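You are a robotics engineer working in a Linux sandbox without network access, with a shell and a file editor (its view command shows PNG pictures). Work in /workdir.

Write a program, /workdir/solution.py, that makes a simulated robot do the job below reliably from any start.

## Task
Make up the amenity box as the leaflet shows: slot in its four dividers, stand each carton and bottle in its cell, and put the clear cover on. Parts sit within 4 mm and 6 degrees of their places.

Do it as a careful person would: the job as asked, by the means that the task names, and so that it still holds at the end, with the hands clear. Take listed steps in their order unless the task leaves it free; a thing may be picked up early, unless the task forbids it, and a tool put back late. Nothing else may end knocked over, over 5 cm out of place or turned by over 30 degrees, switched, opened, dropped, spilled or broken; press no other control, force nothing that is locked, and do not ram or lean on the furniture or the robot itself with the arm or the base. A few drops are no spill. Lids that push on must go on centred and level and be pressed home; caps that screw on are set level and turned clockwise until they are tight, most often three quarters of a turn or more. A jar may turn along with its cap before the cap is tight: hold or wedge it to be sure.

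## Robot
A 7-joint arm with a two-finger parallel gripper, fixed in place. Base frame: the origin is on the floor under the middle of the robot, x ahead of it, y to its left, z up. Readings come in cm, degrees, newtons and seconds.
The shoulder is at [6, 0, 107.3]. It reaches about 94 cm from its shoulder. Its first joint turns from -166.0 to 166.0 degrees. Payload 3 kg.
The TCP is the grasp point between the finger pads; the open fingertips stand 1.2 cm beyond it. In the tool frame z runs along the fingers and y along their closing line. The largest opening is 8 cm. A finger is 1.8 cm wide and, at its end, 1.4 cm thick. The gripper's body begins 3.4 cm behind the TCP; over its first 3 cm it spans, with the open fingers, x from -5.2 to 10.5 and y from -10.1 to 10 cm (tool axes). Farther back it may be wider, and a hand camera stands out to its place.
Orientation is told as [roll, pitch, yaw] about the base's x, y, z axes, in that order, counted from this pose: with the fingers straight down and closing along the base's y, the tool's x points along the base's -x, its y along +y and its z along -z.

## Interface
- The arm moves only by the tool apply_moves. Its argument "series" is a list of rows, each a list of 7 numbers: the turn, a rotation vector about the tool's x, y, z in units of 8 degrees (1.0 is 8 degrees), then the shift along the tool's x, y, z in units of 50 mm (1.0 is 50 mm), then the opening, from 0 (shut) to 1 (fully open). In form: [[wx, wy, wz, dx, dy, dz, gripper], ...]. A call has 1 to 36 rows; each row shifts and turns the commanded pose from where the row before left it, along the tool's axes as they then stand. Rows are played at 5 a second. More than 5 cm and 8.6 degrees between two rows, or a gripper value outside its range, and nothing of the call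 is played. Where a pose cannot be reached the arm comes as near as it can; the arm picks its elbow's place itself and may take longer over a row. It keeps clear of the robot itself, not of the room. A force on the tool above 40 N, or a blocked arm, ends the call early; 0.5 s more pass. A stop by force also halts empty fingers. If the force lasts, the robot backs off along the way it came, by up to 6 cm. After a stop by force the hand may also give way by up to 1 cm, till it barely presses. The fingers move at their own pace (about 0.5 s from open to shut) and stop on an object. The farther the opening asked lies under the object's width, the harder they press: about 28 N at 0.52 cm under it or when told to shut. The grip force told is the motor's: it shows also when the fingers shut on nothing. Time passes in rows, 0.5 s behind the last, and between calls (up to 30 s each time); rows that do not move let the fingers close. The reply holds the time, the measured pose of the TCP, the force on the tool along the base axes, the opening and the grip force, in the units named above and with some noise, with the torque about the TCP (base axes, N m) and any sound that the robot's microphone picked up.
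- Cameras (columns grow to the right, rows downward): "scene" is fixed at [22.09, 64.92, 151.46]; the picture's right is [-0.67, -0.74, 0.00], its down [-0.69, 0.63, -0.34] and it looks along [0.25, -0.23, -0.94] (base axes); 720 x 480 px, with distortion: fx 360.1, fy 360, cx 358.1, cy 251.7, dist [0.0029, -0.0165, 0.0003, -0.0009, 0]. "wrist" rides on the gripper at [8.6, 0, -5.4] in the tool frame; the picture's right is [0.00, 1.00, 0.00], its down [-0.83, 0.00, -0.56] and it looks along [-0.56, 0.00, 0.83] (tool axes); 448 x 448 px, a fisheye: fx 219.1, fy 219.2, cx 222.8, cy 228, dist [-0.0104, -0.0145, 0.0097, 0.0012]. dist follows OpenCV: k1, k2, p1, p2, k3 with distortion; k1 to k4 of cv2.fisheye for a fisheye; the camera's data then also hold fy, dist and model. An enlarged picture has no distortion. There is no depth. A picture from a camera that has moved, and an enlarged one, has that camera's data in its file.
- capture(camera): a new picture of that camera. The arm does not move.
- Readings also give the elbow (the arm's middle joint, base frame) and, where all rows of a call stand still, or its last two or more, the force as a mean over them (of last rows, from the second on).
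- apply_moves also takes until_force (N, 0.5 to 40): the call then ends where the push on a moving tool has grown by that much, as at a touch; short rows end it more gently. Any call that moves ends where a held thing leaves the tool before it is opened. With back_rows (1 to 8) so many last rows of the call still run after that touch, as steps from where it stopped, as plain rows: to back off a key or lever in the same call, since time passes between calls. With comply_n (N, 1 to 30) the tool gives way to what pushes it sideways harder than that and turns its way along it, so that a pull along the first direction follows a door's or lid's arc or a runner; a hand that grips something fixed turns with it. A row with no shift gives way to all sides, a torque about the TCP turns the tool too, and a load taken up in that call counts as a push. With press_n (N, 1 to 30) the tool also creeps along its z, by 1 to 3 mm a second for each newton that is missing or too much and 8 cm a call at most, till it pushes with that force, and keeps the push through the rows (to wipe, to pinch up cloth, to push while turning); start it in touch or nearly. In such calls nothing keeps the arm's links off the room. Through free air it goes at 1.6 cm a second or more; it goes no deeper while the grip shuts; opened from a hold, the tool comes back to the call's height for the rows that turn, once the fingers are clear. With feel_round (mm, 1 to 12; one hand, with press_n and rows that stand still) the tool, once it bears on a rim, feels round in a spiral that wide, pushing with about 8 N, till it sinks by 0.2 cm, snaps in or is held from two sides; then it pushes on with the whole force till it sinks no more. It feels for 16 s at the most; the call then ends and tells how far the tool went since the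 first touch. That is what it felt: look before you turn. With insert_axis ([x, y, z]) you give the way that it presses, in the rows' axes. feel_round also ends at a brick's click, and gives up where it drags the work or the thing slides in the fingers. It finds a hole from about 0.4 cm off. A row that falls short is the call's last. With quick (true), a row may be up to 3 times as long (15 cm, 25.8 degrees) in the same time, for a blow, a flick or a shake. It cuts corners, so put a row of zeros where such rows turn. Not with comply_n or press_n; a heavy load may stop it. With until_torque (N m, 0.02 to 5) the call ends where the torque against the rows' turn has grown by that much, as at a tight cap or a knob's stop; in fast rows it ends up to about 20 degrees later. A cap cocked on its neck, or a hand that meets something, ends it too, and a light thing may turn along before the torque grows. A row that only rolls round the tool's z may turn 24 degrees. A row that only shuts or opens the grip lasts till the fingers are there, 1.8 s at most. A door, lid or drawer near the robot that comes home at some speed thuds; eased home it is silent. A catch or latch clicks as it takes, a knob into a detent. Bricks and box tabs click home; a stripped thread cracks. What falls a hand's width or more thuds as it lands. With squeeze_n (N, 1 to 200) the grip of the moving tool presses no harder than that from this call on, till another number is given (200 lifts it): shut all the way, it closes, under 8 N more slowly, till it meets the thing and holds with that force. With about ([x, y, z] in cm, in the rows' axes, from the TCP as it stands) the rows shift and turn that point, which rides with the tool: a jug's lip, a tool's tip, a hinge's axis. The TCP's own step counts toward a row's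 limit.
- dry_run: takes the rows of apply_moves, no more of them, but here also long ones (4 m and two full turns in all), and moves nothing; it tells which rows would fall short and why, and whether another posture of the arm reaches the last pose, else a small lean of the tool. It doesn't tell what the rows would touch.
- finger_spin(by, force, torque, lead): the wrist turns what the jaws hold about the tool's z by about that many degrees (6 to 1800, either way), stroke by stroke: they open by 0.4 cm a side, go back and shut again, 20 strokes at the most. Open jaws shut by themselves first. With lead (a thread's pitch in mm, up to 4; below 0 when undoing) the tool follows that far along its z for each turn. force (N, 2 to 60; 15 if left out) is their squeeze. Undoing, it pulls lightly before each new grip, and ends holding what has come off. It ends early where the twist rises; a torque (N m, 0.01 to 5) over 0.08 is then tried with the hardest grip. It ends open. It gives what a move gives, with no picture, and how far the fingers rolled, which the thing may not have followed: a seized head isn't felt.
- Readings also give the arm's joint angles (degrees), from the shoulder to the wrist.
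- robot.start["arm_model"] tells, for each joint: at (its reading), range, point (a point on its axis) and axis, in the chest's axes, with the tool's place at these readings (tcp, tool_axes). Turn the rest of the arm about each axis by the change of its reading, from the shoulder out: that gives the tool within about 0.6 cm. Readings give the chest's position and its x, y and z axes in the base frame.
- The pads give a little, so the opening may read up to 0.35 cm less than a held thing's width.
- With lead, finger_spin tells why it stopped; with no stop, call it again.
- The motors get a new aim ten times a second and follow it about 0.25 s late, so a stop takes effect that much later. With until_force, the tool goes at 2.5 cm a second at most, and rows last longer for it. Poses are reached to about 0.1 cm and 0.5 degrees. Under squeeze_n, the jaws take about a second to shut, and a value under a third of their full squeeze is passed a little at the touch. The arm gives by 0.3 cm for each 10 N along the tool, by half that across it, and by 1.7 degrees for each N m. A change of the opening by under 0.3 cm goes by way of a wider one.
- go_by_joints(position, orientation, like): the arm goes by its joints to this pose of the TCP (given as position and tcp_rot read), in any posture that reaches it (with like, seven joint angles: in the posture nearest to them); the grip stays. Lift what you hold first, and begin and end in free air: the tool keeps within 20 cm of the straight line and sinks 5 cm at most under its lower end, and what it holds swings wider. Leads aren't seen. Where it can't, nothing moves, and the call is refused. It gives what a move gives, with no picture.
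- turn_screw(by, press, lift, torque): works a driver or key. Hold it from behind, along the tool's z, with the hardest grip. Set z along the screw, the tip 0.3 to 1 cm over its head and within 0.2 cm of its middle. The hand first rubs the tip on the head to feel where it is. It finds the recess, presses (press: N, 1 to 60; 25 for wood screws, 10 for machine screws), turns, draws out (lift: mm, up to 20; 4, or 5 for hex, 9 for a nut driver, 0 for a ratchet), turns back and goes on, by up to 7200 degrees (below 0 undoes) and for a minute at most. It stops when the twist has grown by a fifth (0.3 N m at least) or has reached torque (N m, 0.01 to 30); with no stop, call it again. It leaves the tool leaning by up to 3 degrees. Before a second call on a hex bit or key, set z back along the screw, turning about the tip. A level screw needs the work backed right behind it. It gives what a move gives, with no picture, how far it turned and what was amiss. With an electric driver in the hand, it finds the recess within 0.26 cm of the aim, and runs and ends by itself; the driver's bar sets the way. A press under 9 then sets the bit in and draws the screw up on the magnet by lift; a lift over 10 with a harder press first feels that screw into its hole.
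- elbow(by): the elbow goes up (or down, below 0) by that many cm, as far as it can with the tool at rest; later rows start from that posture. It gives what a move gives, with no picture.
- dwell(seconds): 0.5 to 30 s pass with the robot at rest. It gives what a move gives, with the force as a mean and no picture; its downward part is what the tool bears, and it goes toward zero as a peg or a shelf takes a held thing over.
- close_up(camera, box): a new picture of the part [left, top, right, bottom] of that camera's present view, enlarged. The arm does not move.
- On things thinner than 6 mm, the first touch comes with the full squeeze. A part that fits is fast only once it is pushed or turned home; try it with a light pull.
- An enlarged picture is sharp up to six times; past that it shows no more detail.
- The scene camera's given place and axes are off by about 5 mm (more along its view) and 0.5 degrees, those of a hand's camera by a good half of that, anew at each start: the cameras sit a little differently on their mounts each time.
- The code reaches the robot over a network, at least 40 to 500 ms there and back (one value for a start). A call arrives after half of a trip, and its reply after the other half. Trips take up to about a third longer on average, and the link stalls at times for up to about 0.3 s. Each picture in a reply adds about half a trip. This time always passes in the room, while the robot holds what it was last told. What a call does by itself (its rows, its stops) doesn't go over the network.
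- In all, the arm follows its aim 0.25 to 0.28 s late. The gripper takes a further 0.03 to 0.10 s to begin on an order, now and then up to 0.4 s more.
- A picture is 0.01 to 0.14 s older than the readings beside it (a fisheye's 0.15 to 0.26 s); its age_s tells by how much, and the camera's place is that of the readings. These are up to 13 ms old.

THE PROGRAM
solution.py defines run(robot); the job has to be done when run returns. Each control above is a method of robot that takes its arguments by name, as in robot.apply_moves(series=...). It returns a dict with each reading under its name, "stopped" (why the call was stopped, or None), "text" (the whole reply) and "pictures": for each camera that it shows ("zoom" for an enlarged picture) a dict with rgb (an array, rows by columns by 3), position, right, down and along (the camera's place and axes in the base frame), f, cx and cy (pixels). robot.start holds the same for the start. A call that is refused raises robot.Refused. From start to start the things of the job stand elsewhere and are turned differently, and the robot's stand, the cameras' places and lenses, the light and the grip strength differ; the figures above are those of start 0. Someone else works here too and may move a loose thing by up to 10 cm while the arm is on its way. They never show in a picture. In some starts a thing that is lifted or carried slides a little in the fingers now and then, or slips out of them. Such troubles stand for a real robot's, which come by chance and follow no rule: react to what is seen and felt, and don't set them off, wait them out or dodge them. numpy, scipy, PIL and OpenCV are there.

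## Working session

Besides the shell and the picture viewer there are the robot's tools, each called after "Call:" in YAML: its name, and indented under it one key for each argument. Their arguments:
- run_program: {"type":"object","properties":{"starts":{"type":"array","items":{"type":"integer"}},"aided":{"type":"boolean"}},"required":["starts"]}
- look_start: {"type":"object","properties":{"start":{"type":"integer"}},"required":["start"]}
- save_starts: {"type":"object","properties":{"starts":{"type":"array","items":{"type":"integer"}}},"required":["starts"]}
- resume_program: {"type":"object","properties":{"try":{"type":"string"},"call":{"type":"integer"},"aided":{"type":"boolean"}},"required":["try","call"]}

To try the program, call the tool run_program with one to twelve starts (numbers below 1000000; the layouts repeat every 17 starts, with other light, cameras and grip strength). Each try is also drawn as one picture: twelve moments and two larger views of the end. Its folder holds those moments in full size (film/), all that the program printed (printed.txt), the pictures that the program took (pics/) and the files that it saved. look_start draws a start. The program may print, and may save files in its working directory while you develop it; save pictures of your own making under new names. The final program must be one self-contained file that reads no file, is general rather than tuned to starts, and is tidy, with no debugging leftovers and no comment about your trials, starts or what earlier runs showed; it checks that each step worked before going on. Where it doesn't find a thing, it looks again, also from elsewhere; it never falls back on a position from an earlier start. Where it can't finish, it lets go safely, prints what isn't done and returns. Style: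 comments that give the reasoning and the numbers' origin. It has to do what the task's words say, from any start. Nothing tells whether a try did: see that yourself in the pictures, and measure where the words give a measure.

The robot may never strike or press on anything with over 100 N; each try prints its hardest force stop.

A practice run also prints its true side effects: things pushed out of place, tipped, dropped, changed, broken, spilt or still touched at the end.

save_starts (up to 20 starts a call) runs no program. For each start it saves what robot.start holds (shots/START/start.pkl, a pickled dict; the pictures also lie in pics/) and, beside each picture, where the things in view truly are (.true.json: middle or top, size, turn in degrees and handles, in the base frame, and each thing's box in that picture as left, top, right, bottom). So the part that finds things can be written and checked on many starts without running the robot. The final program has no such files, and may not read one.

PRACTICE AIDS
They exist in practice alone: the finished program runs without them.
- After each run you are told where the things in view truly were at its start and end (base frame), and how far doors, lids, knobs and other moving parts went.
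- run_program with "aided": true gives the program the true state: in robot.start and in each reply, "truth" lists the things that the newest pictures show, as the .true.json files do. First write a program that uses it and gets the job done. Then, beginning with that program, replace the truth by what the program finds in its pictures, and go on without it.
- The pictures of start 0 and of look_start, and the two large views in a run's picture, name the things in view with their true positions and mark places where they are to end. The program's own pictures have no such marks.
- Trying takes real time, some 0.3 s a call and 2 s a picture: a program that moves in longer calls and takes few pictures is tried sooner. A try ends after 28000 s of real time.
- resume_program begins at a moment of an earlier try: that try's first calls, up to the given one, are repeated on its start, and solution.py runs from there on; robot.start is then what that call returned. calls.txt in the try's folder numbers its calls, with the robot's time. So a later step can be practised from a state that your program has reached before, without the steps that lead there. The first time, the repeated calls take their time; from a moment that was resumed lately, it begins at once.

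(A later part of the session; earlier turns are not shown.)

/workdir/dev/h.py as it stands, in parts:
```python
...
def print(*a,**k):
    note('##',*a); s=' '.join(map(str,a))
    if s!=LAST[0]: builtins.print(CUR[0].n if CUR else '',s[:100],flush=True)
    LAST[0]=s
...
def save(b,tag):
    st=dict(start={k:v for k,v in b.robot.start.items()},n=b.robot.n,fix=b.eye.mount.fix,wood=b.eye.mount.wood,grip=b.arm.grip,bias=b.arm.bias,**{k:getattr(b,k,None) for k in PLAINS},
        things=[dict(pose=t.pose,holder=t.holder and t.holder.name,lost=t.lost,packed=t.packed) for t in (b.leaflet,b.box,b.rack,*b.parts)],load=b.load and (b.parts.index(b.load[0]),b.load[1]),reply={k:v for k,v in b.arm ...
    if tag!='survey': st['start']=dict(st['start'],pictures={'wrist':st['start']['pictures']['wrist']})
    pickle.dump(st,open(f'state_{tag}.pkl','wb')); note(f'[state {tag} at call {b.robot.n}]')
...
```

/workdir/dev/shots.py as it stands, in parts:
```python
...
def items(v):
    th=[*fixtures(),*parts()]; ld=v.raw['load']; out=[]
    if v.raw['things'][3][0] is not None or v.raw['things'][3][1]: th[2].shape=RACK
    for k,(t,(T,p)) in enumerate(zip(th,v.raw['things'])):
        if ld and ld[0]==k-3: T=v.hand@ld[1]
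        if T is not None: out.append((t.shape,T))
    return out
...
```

View /workdir/runs/054_start505/film.png

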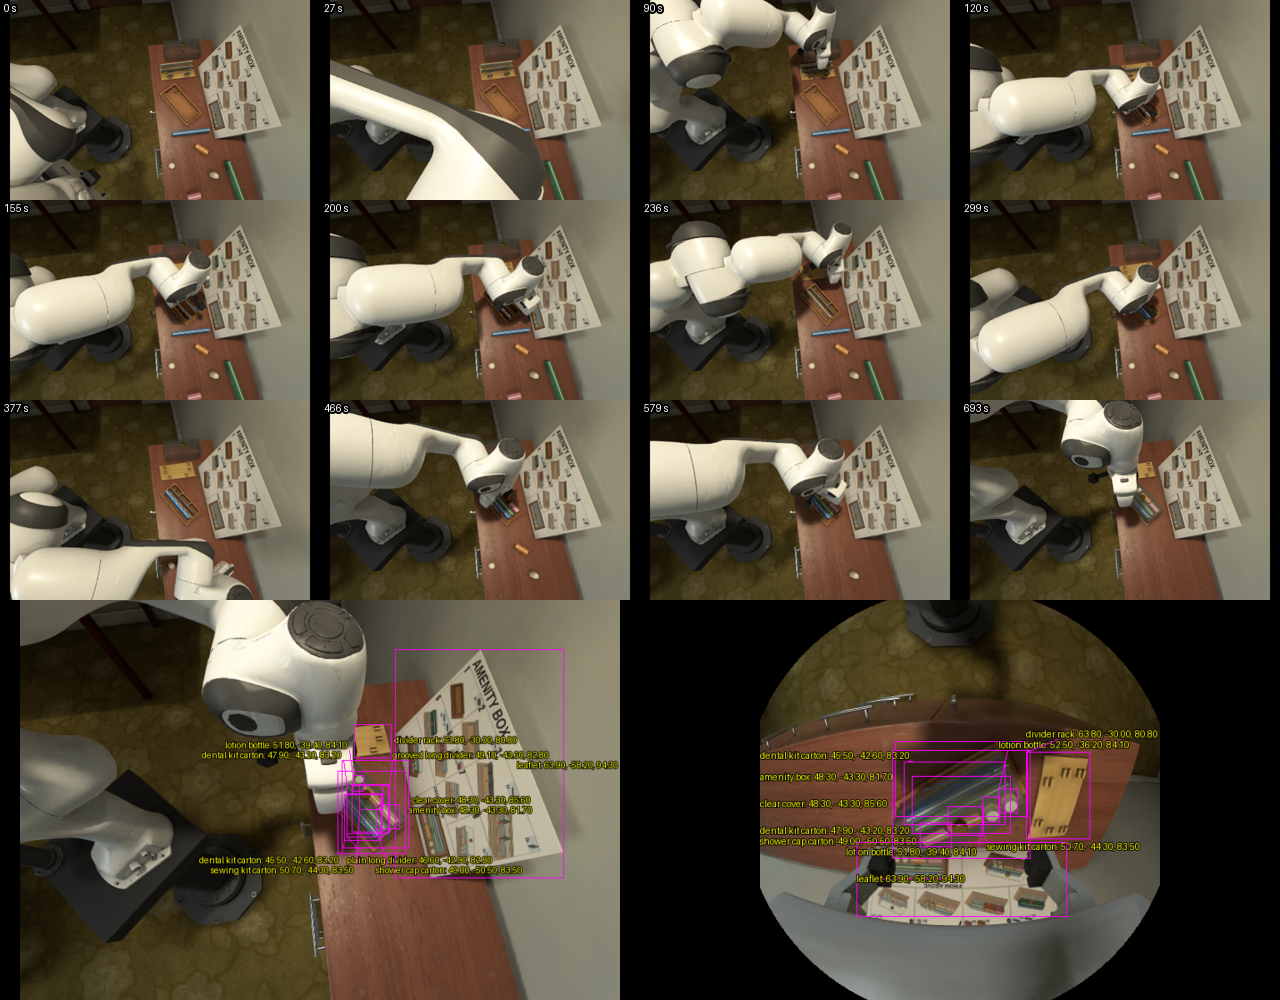

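View /workdir/runs/054_start507/film.png

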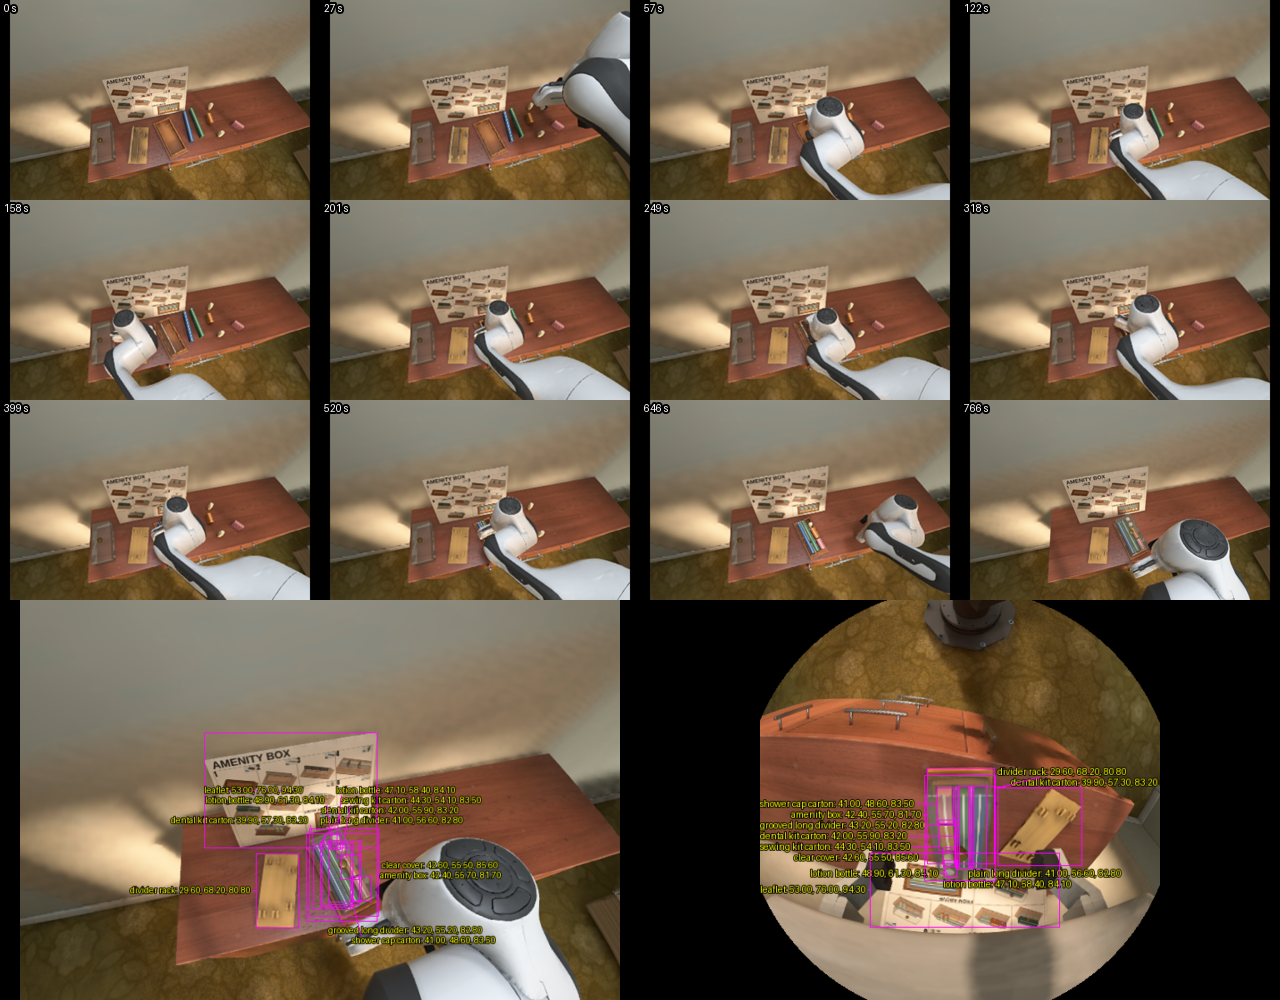

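```bash
cd /workdir && cat > /tmp/chk.py <<'EOF'
import numpy as np
# true end poses as reported by run 054: box, plain, grooved, shorts, blue, green, pink, orange, bottles, cover
E = {
500: [(37.2,57.3,81.7,-42),(38.3,58.6,82.8,-42),(36.7,56.6,82.8,-42),[(32.9,57.8,82.8,47),(37.8,53.4,82.8,48)],(39.1,59.4,83.2,138),(37.5,57.7,83.2,-42),(30.7,59.8,83.5,138),(35.4,55.5,83.5,138),[(39.2,52.2,84.1,0),(41.5,50.0,84.1,0)],(37.2,57.2,85.6,-42)],
501: [(47.6,54.8,81.7,-49),(49.0,55.9,82.8,-49),(47.1,54.2,82.8,-49),[(43.4,55.8,82.8,41),(47.8,50.8,82.8,40)],(49.8,56.7,83.2,131),(48.1,55.0,83.2,132),(41.4,58.1,83.5,131),(45.7,53.3,83.5,132),[(49.0,49.4,84.1,0),(51.3,47.1,84.1,0)],(47.6,54.9,85.6,-48)],
502: [(37.8,65.6,81.7,-49),(39.2,66.7,82.8,131),(37.2,65.0,82.8,-49),[(33.6,66.6,82.8,40),(38.0,61.6,82.8,40)],(40.1,67.6,83.2,131),(38.3,66.0,83.2,-49),(31.7,68.9,83.5,-49),(35.9,64.2,83.5,-50),[(41.4,57.7,84.1,0),(39.2,60.2,84.1,0)],(37.8,65.5,85.6,-49)],
503: [(57.3,53.5,81.7,-33),(58.3,55.0,82.8,-33),(56.9,52.7,82.8,-33),[(52.9,53.4,82.8,57),(58.6,49.7,82.8,56)],(58.8,56.0,83.2,147),(57.5,54.0,83.2,147),(50.4,55.0,83.5,-33),(55.8,51.6,83.5,147),[(62.8,46.9,84.1,0),(60.0,48.7,84.1,0)],(57.3,53.5,85.6,147)],
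504: [(48.6,50.3,81.7,-152),(49.5,48.8,82.8,28),(48.2,51.1,82.8,-152),[(50.7,54.2,82.8,119),(44.8,51.1,82.8,119)],(50.1,47.8,83.2,-151),(48.9,49.9,83.2,28),(53.3,55.7,83.5,28),(47.7,52.6,83.5,29),[(43.1,50.1,84.1,0),(40.3,48.6,84.1,0)],(48.6,50.5,85.6,29)],
505: [(48.3,-43.3,81.7,76),(46.6,-42.9,82.8,76),(49.1,-43.6,82.8,76),[(51.4,-41.0,82.8,-14)],(45.5,-42.6,83.2,76),(47.9,-43.2,83.2,76),(49.0,-50.5,83.5,76),(50.7,-44.3,83.5,76),[(52.5,-36.2,84.1,0),(51.8,-39.4,84.1,0)],(48.3,-43.3,85.6,-104)],
506: [(40.7,48.2,81.7,-43),(42.0,49.5,82.8,137),(40.1,47.6,82.8,-43),[(36.4,48.9,82.8,47),(41.3,44.3,82.8,47)],(42.7,50.4,83.2,137),(41.1,48.6,83.2,136),(34.2,51.0,83.5,137),(38.9,46.5,83.5,137),[(45.0,40.8,84.1,0),(42.6,43.0,84.1,0)],(40.7,48.3,85.6,137)],
507: [(42.4,55.7,81.7,58),(41.0,56.6,82.8,58),(43.2,55.2,82.8,58),[(42.6,51.3,82.8,149)],(39.9,57.3,83.2,58),(42.0,55.9,83.2,58),(41.0,48.6,83.5,-122),(44.3,54.1,83.5,-121),[(48.9,61.3,84.1,0),(47.1,58.4,84.1,0)],(42.6,55.5,85.6,58)],
508: [(38.6,52.4,81.7,-41),(39.7,53.8,82.8,-41),(38.1,51.7,82.8,-41),[(34.3,52.9,82.8,49),(39.4,48.6,82.8,49)],(40.4,54.7,83.2,139),(39.0,52.7,83.2,-41),(32.0,54.8,83.5,-41),(36.9,50.6,83.5,-41),[(43.2,45.1,84.1,0),(40.6,47.3,84.1,0)],(38.7,52.5,85.6,-41)],
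509: [(44.7,59.2,81.7,135),(43.5,57.9,82.8,135),(45.3,59.8,82.8,135),[(49.1,58.4,82.8,45),(44.3,63.1,82.8,45)],(42.6,57.2,83.2,135),(44.4,58.8,83.2,135),(51.3,56.2,83.5,136),(46.7,60.8,83.5,135),[(40.8,66.6,84.1,0),(43.1,64.2,84.1,0)],(44.6,59.2,85.6,-45)],
}
row=(-4-0.92)/2
want=dict(plain=[(0,1.73,2.8,0)],grooved=[(0,-0.87,2.8,0)],short=[(-3.65,row,2.8,90),(3.05,row,2.8,90)],blue=[(0,2.965,3.2,0)],green=[(0,0.505,3.2,0)],
 pink=[(-6.725,row,3.5,0)],orange=[(-0.3,row,3.5,0)],bottle=[(4.8,row,4.15,None),(8.125,row,4.15,None)],cover=[(0,0,5.6,0)])
for s,e in E.items():
    bx,by,_,yaw=e[0]; c,n=np.cos(np.radians(yaw)),np.sin(np.radians(yaw)); out=[]
    for (name,ws),got in zip(want.items(),e[1:]):
        for x,y,z,a in (got if isinstance(got,list) else [got]):
            p=np.array([c*(x-bx)+n*(y-by),-n*(x-bx)+c*(y-by),z-80])
            i=int(np.argmin([np.linalg.norm(p-w[:3]) for w in ws])); w=ws[i]
            per=360 if name=='grooved' else 180
            da=0 if w[3] is None else abs((a-yaw-w[3]+per/2)%per-per/2)
            out.append((10*np.linalg.norm(p-w[:3]),da,name+str(i)))
    m=max(out); print(s,len(out),'parts; worst %.1f mm (%s), worst turn %d deg'%(m[0],m[2],max(o[1] for o in out)),[o[2] for o in out if 'short' in o[2]])
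EOF
python3 /tmp/chk.py
for s in 505 507; do echo $s; ls runs/054_start$s/pics/*.png | wc -l;  ls runs/054_start$s/pics/*.png | tail -22 | xargs -n1 basename | tr '\n' ' '; echo; done
python3 - <<'EOF'
import glob
from PIL import Image, ImageDraw
W=Image.new('RGB',(1600,1600))
for r,s in enumerate((505,507)):
    fs=sorted(glob.glob(f'/workdir/runs/054_start{s}/pics/*.png'))[-18:-10]
    for i,f in enumerate(fs):
        im=Image.open(f).convert('RGB'); im.thumbnail((400,400)); ImageDraw.Draw(im).text((3,3),f'{s} '+f.split('/')[-1],fill='yellow')
        W.paste(im,(400*(i%4),800*r+400*(i//4)))
W.save('/tmp/last_505_507.png')
EOF
```

```text
500 11 parts; worst 2.2 mm (pink0), worst turn 1 deg ['short0', 'short1']
501 11 parts; worst 2.4 mm (bottle1), worst turn 1 deg ['short0', 'short1']
502 11 parts; worst 2.3 mm (pink0), worst turn 1 deg ['short0', 'short1']
503 11 parts; worst 1.3 mm (bottle0), worst turn 1 deg ['short0', 'short1']
504 11 parts; worst 2.0 mm (cover0), worst turn 1 deg ['short0', 'short1']
505 10 parts; worst 2.5 mm (bottle1), worst turn 0 deg ['short1']
506 11 parts; worst 1.5 mm (bottle0), worst turn 1 deg ['short0', 'short1']
507 10 parts; worst 2.8 mm (cover0), worst turn 1 deg ['short0']
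508 11 parts; worst 2.0 mm (orange0), worst turn 0 deg ['short0', 'short1']
509 11 parts; worst 1.5 mm (bottle0), worst turn 1 deg ['short0', 'short1']
505
159
364_zoom.png 365_zoom.png 367_zoom.png 375_zoom.png 376_zoom.png 380_zoom.png 381_zoom.png 384_zoom.png 389_zoom.png 390_zoom.png 392_zoom.png 393_zoom.png 395_zoom.png 404_zoom.png 405_zoom.png 408_zoom.png 409_zoom.png 413_zoom.png 420_zoom.png 421_zoom.png 423_zoom.png 424_zoom.png 
507
158
363_zoom.png 364_zoom.png 367_zoom.png 375_zoom.png 376_zoom.png 379_zoom.png 380_zoom.png 383_zoom.png 389_zoom.png 390_zoom.png 392_zoom.png 393_zoom.png 395_zoom.png 404_zoom.png 405_zoom.png 408_zoom.png 409_zoom.png 413_zoom.png 419_zoom.png 420_zoom.png 423_zoom.png 424_zoom.png 
```

View /tmp/last_505_507.png

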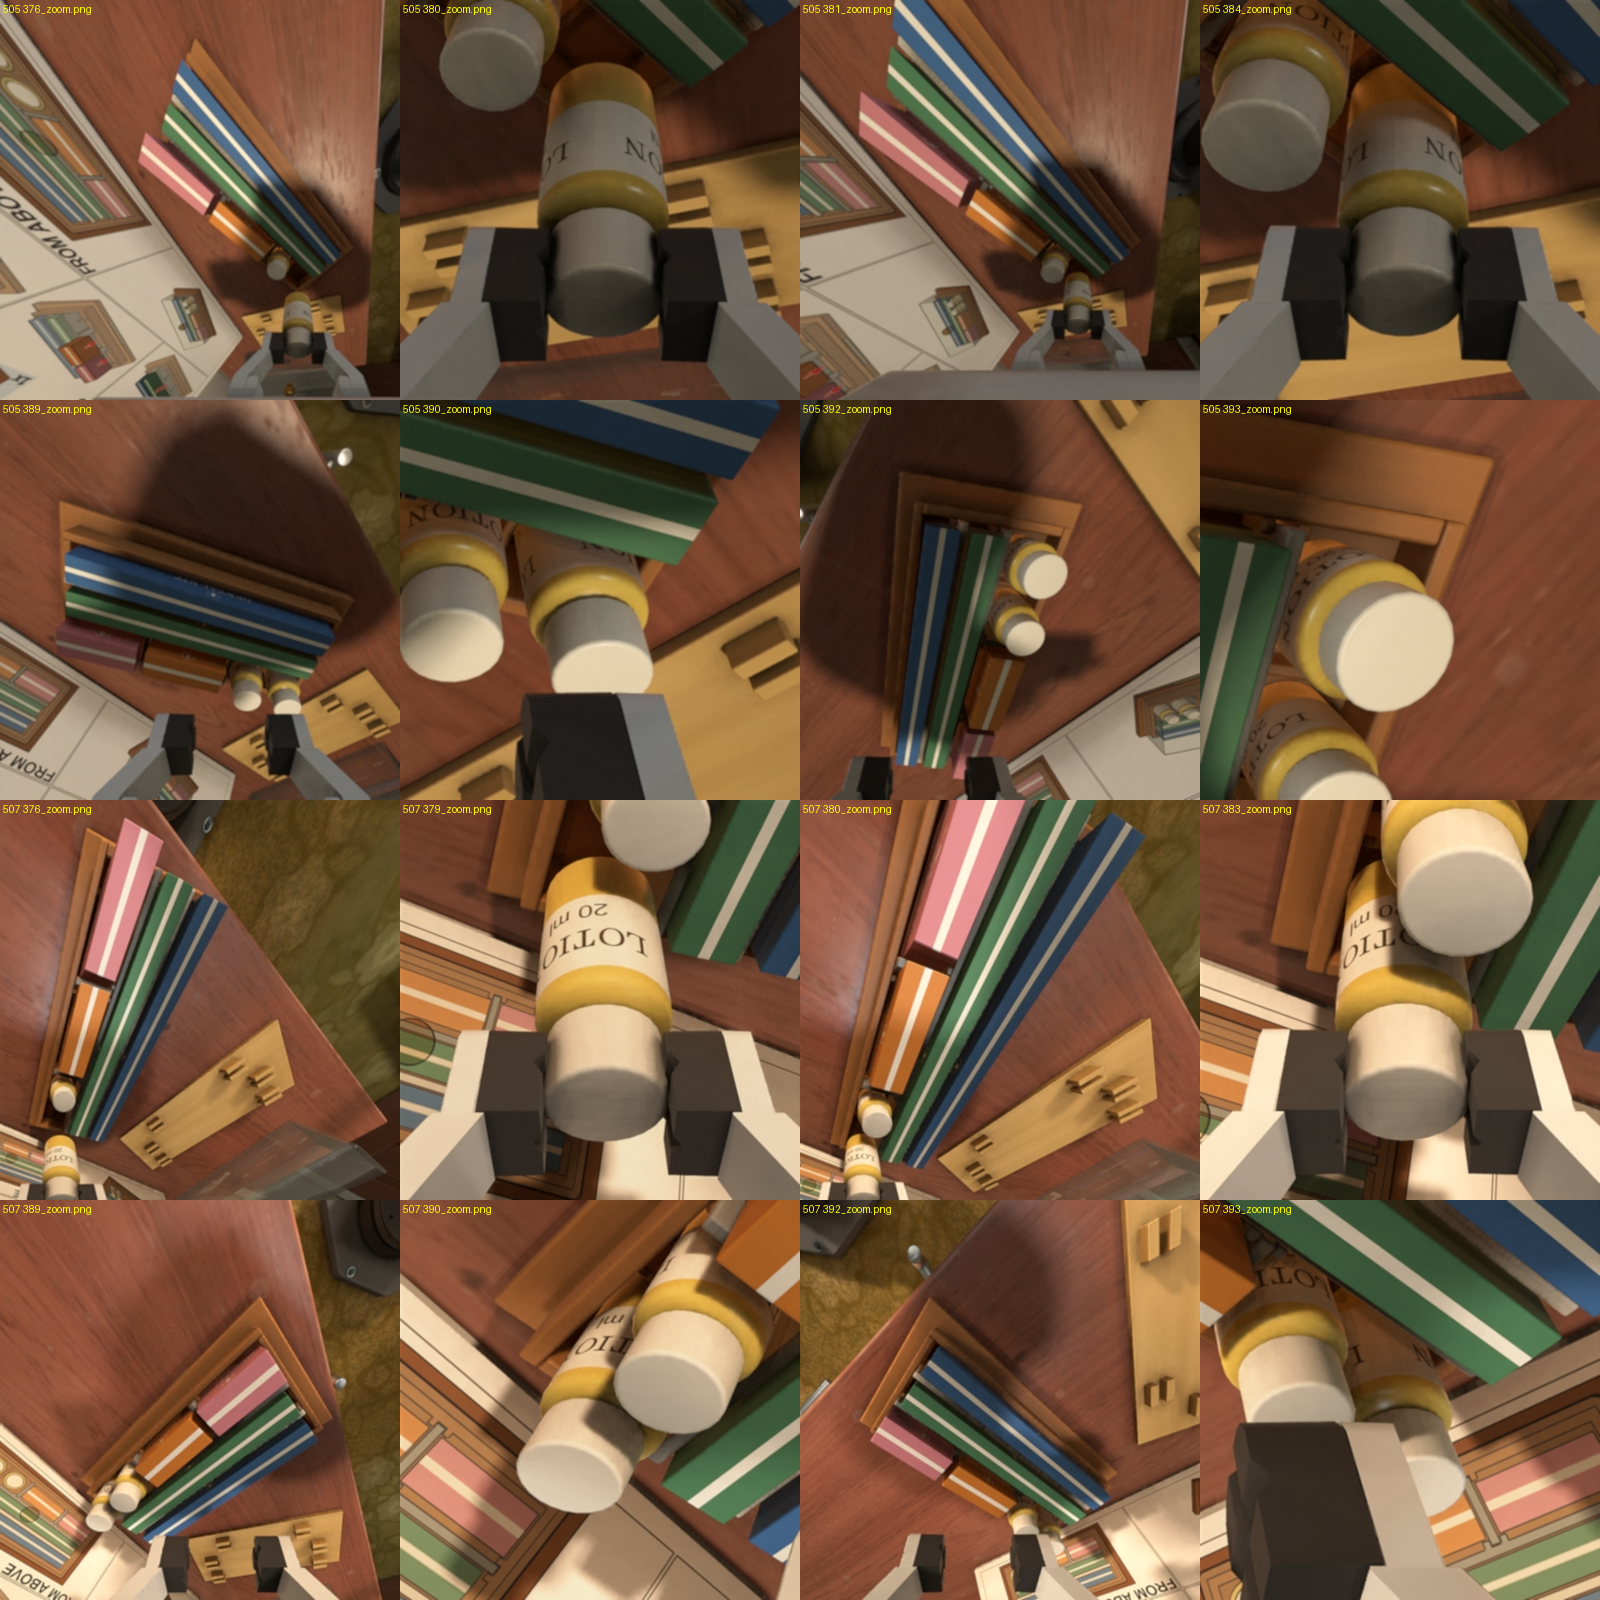

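```bash
cd /workdir && python3 - <<'EOF'
import glob
from PIL import Image, ImageDraw
W=Image.new('RGB',(1600,1280))
for r,s in enumerate((505,507)):
    fs=sorted(glob.glob(f'/workdir/runs/054_start{s}/pics/*.png'))
    for i,f in enumerate(fs[66:76]):
        im=Image.open(f).convert('RGB'); im.thumbnail((320,320)); ImageDraw.Draw(im).text((3,3),f'{s} '+f.split('/')[-1],fill='yellow')
        W.paste(im,(320*(i%5),640*r+320*(i//5)))
W.save('/tmp/div_505_507.png')
EOF
```

```text
(no output)
```

View /tmp/div_505_507.png

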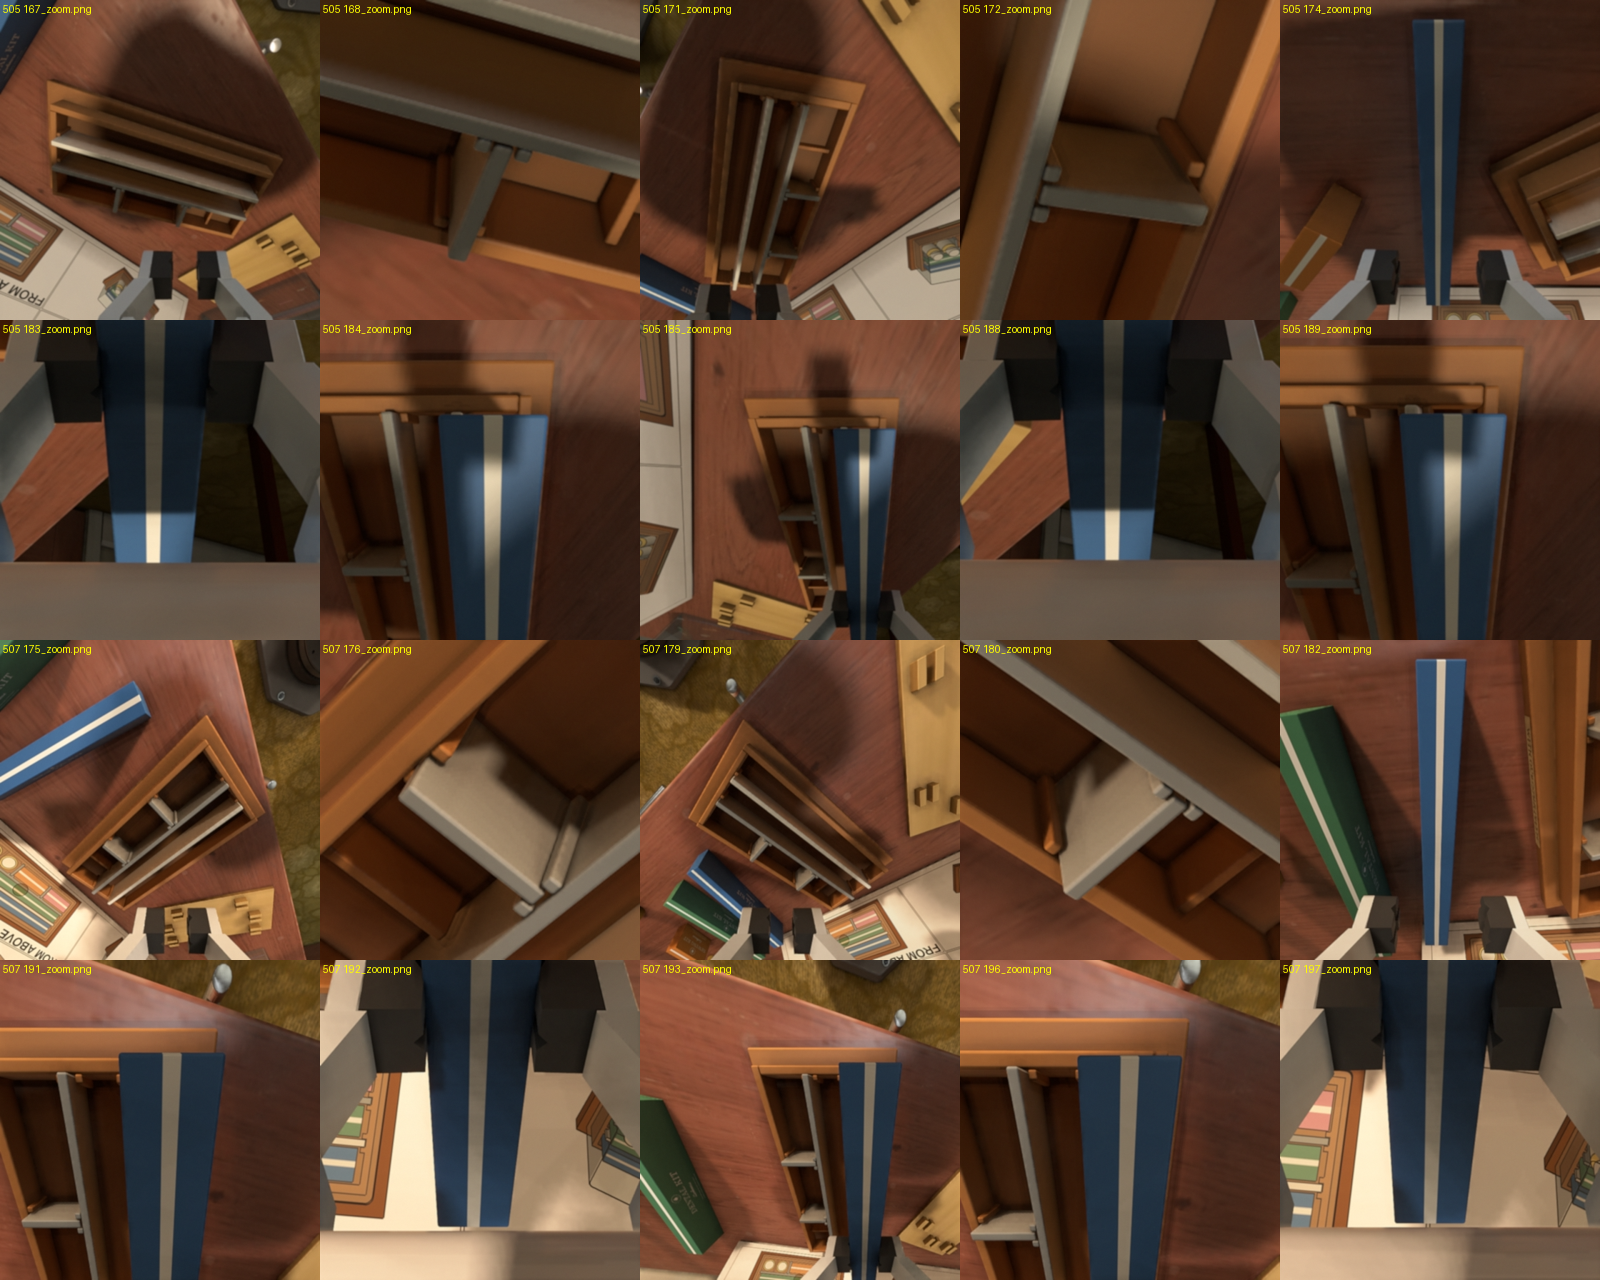

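View /workdir/runs/054_start504/film.png

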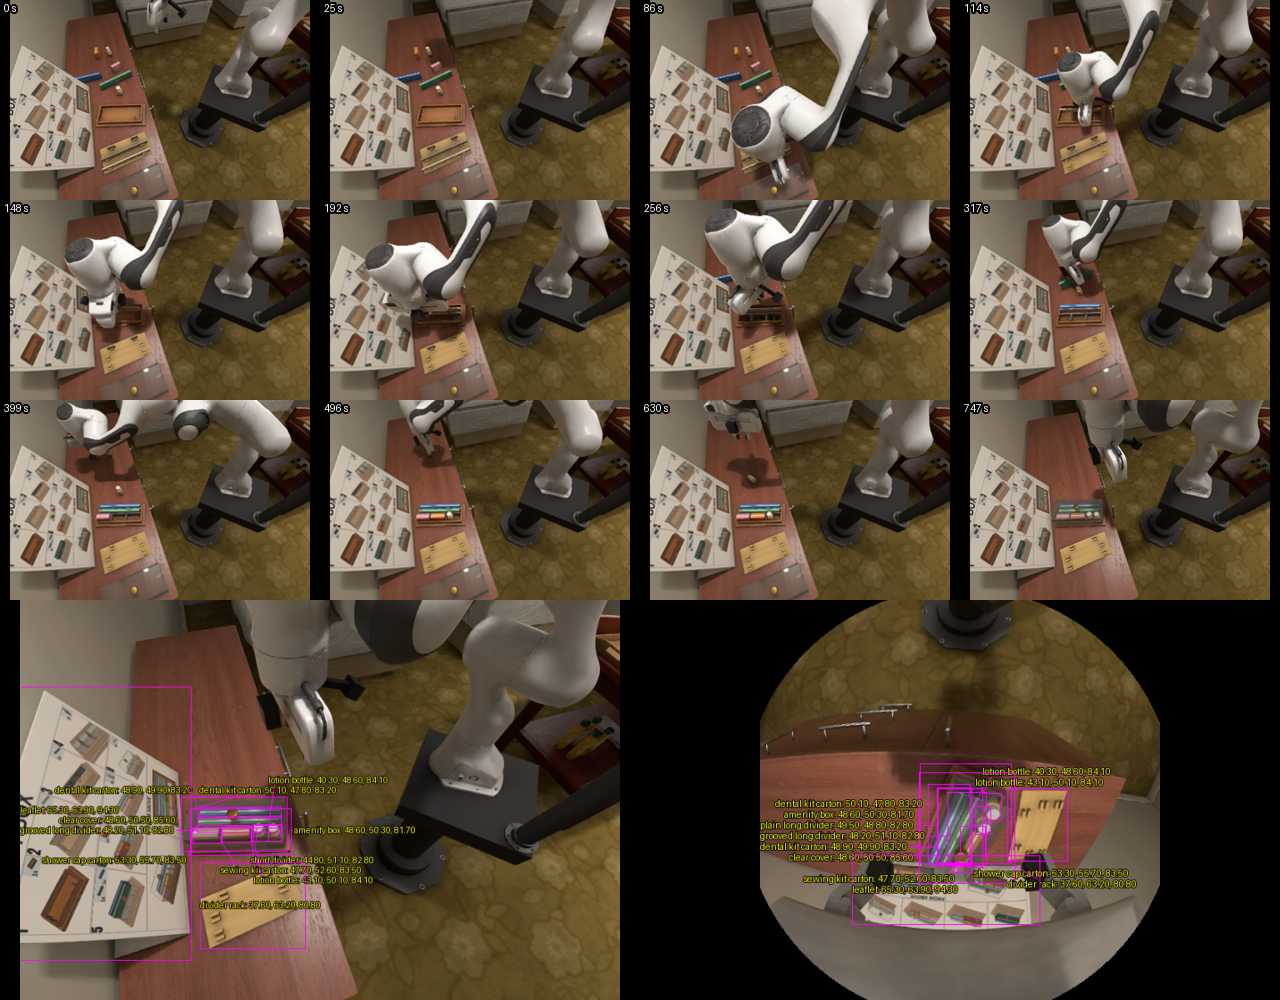

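View /workdir/runs/054_start509/film.png

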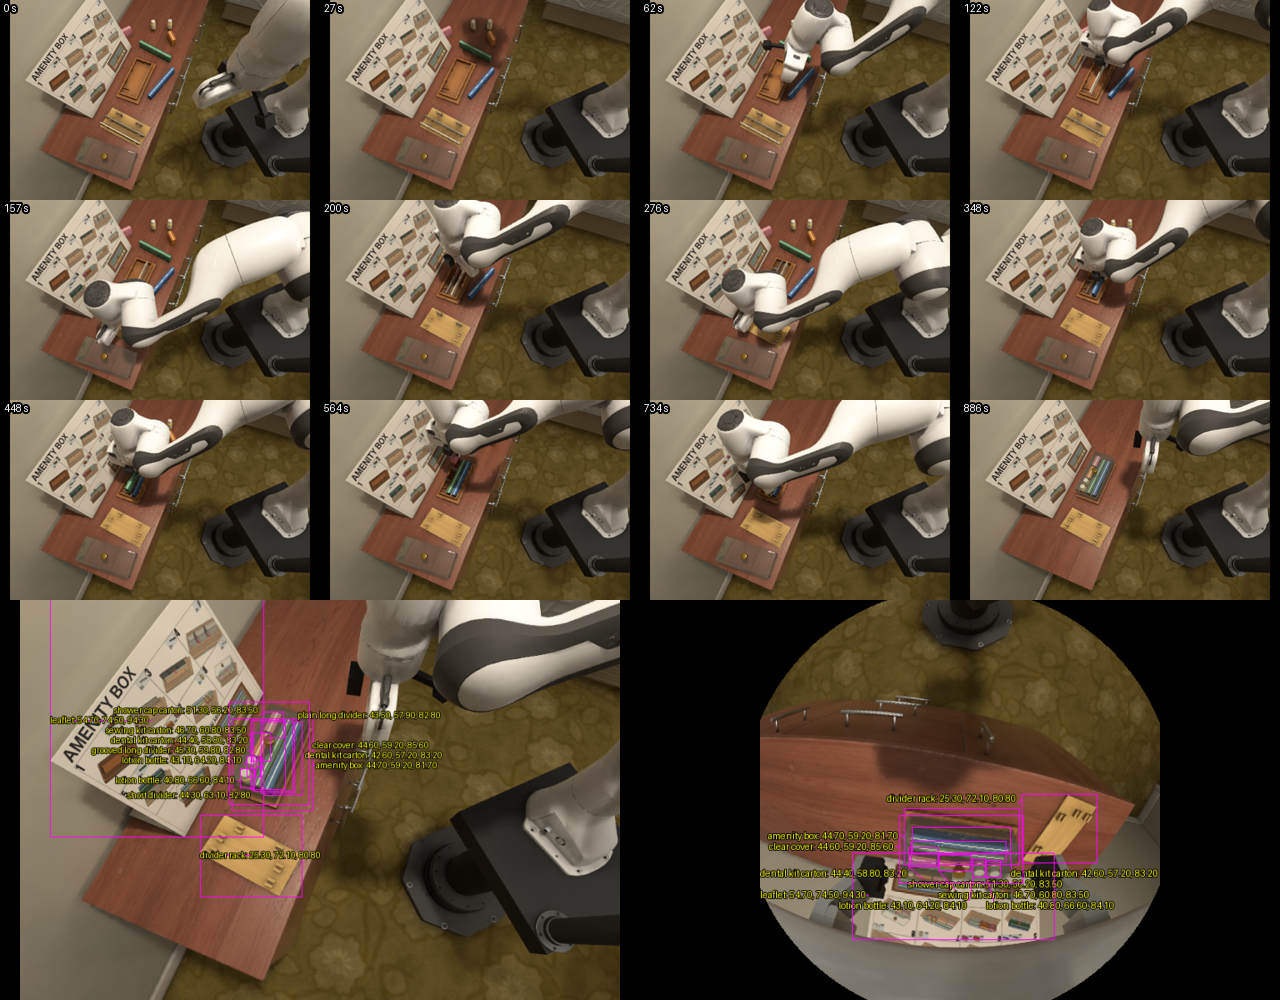

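```bash
cd /workdir; md5sum solution.py
```

```text
00909345cce7b20fa367106b09c29504  solution.py
```

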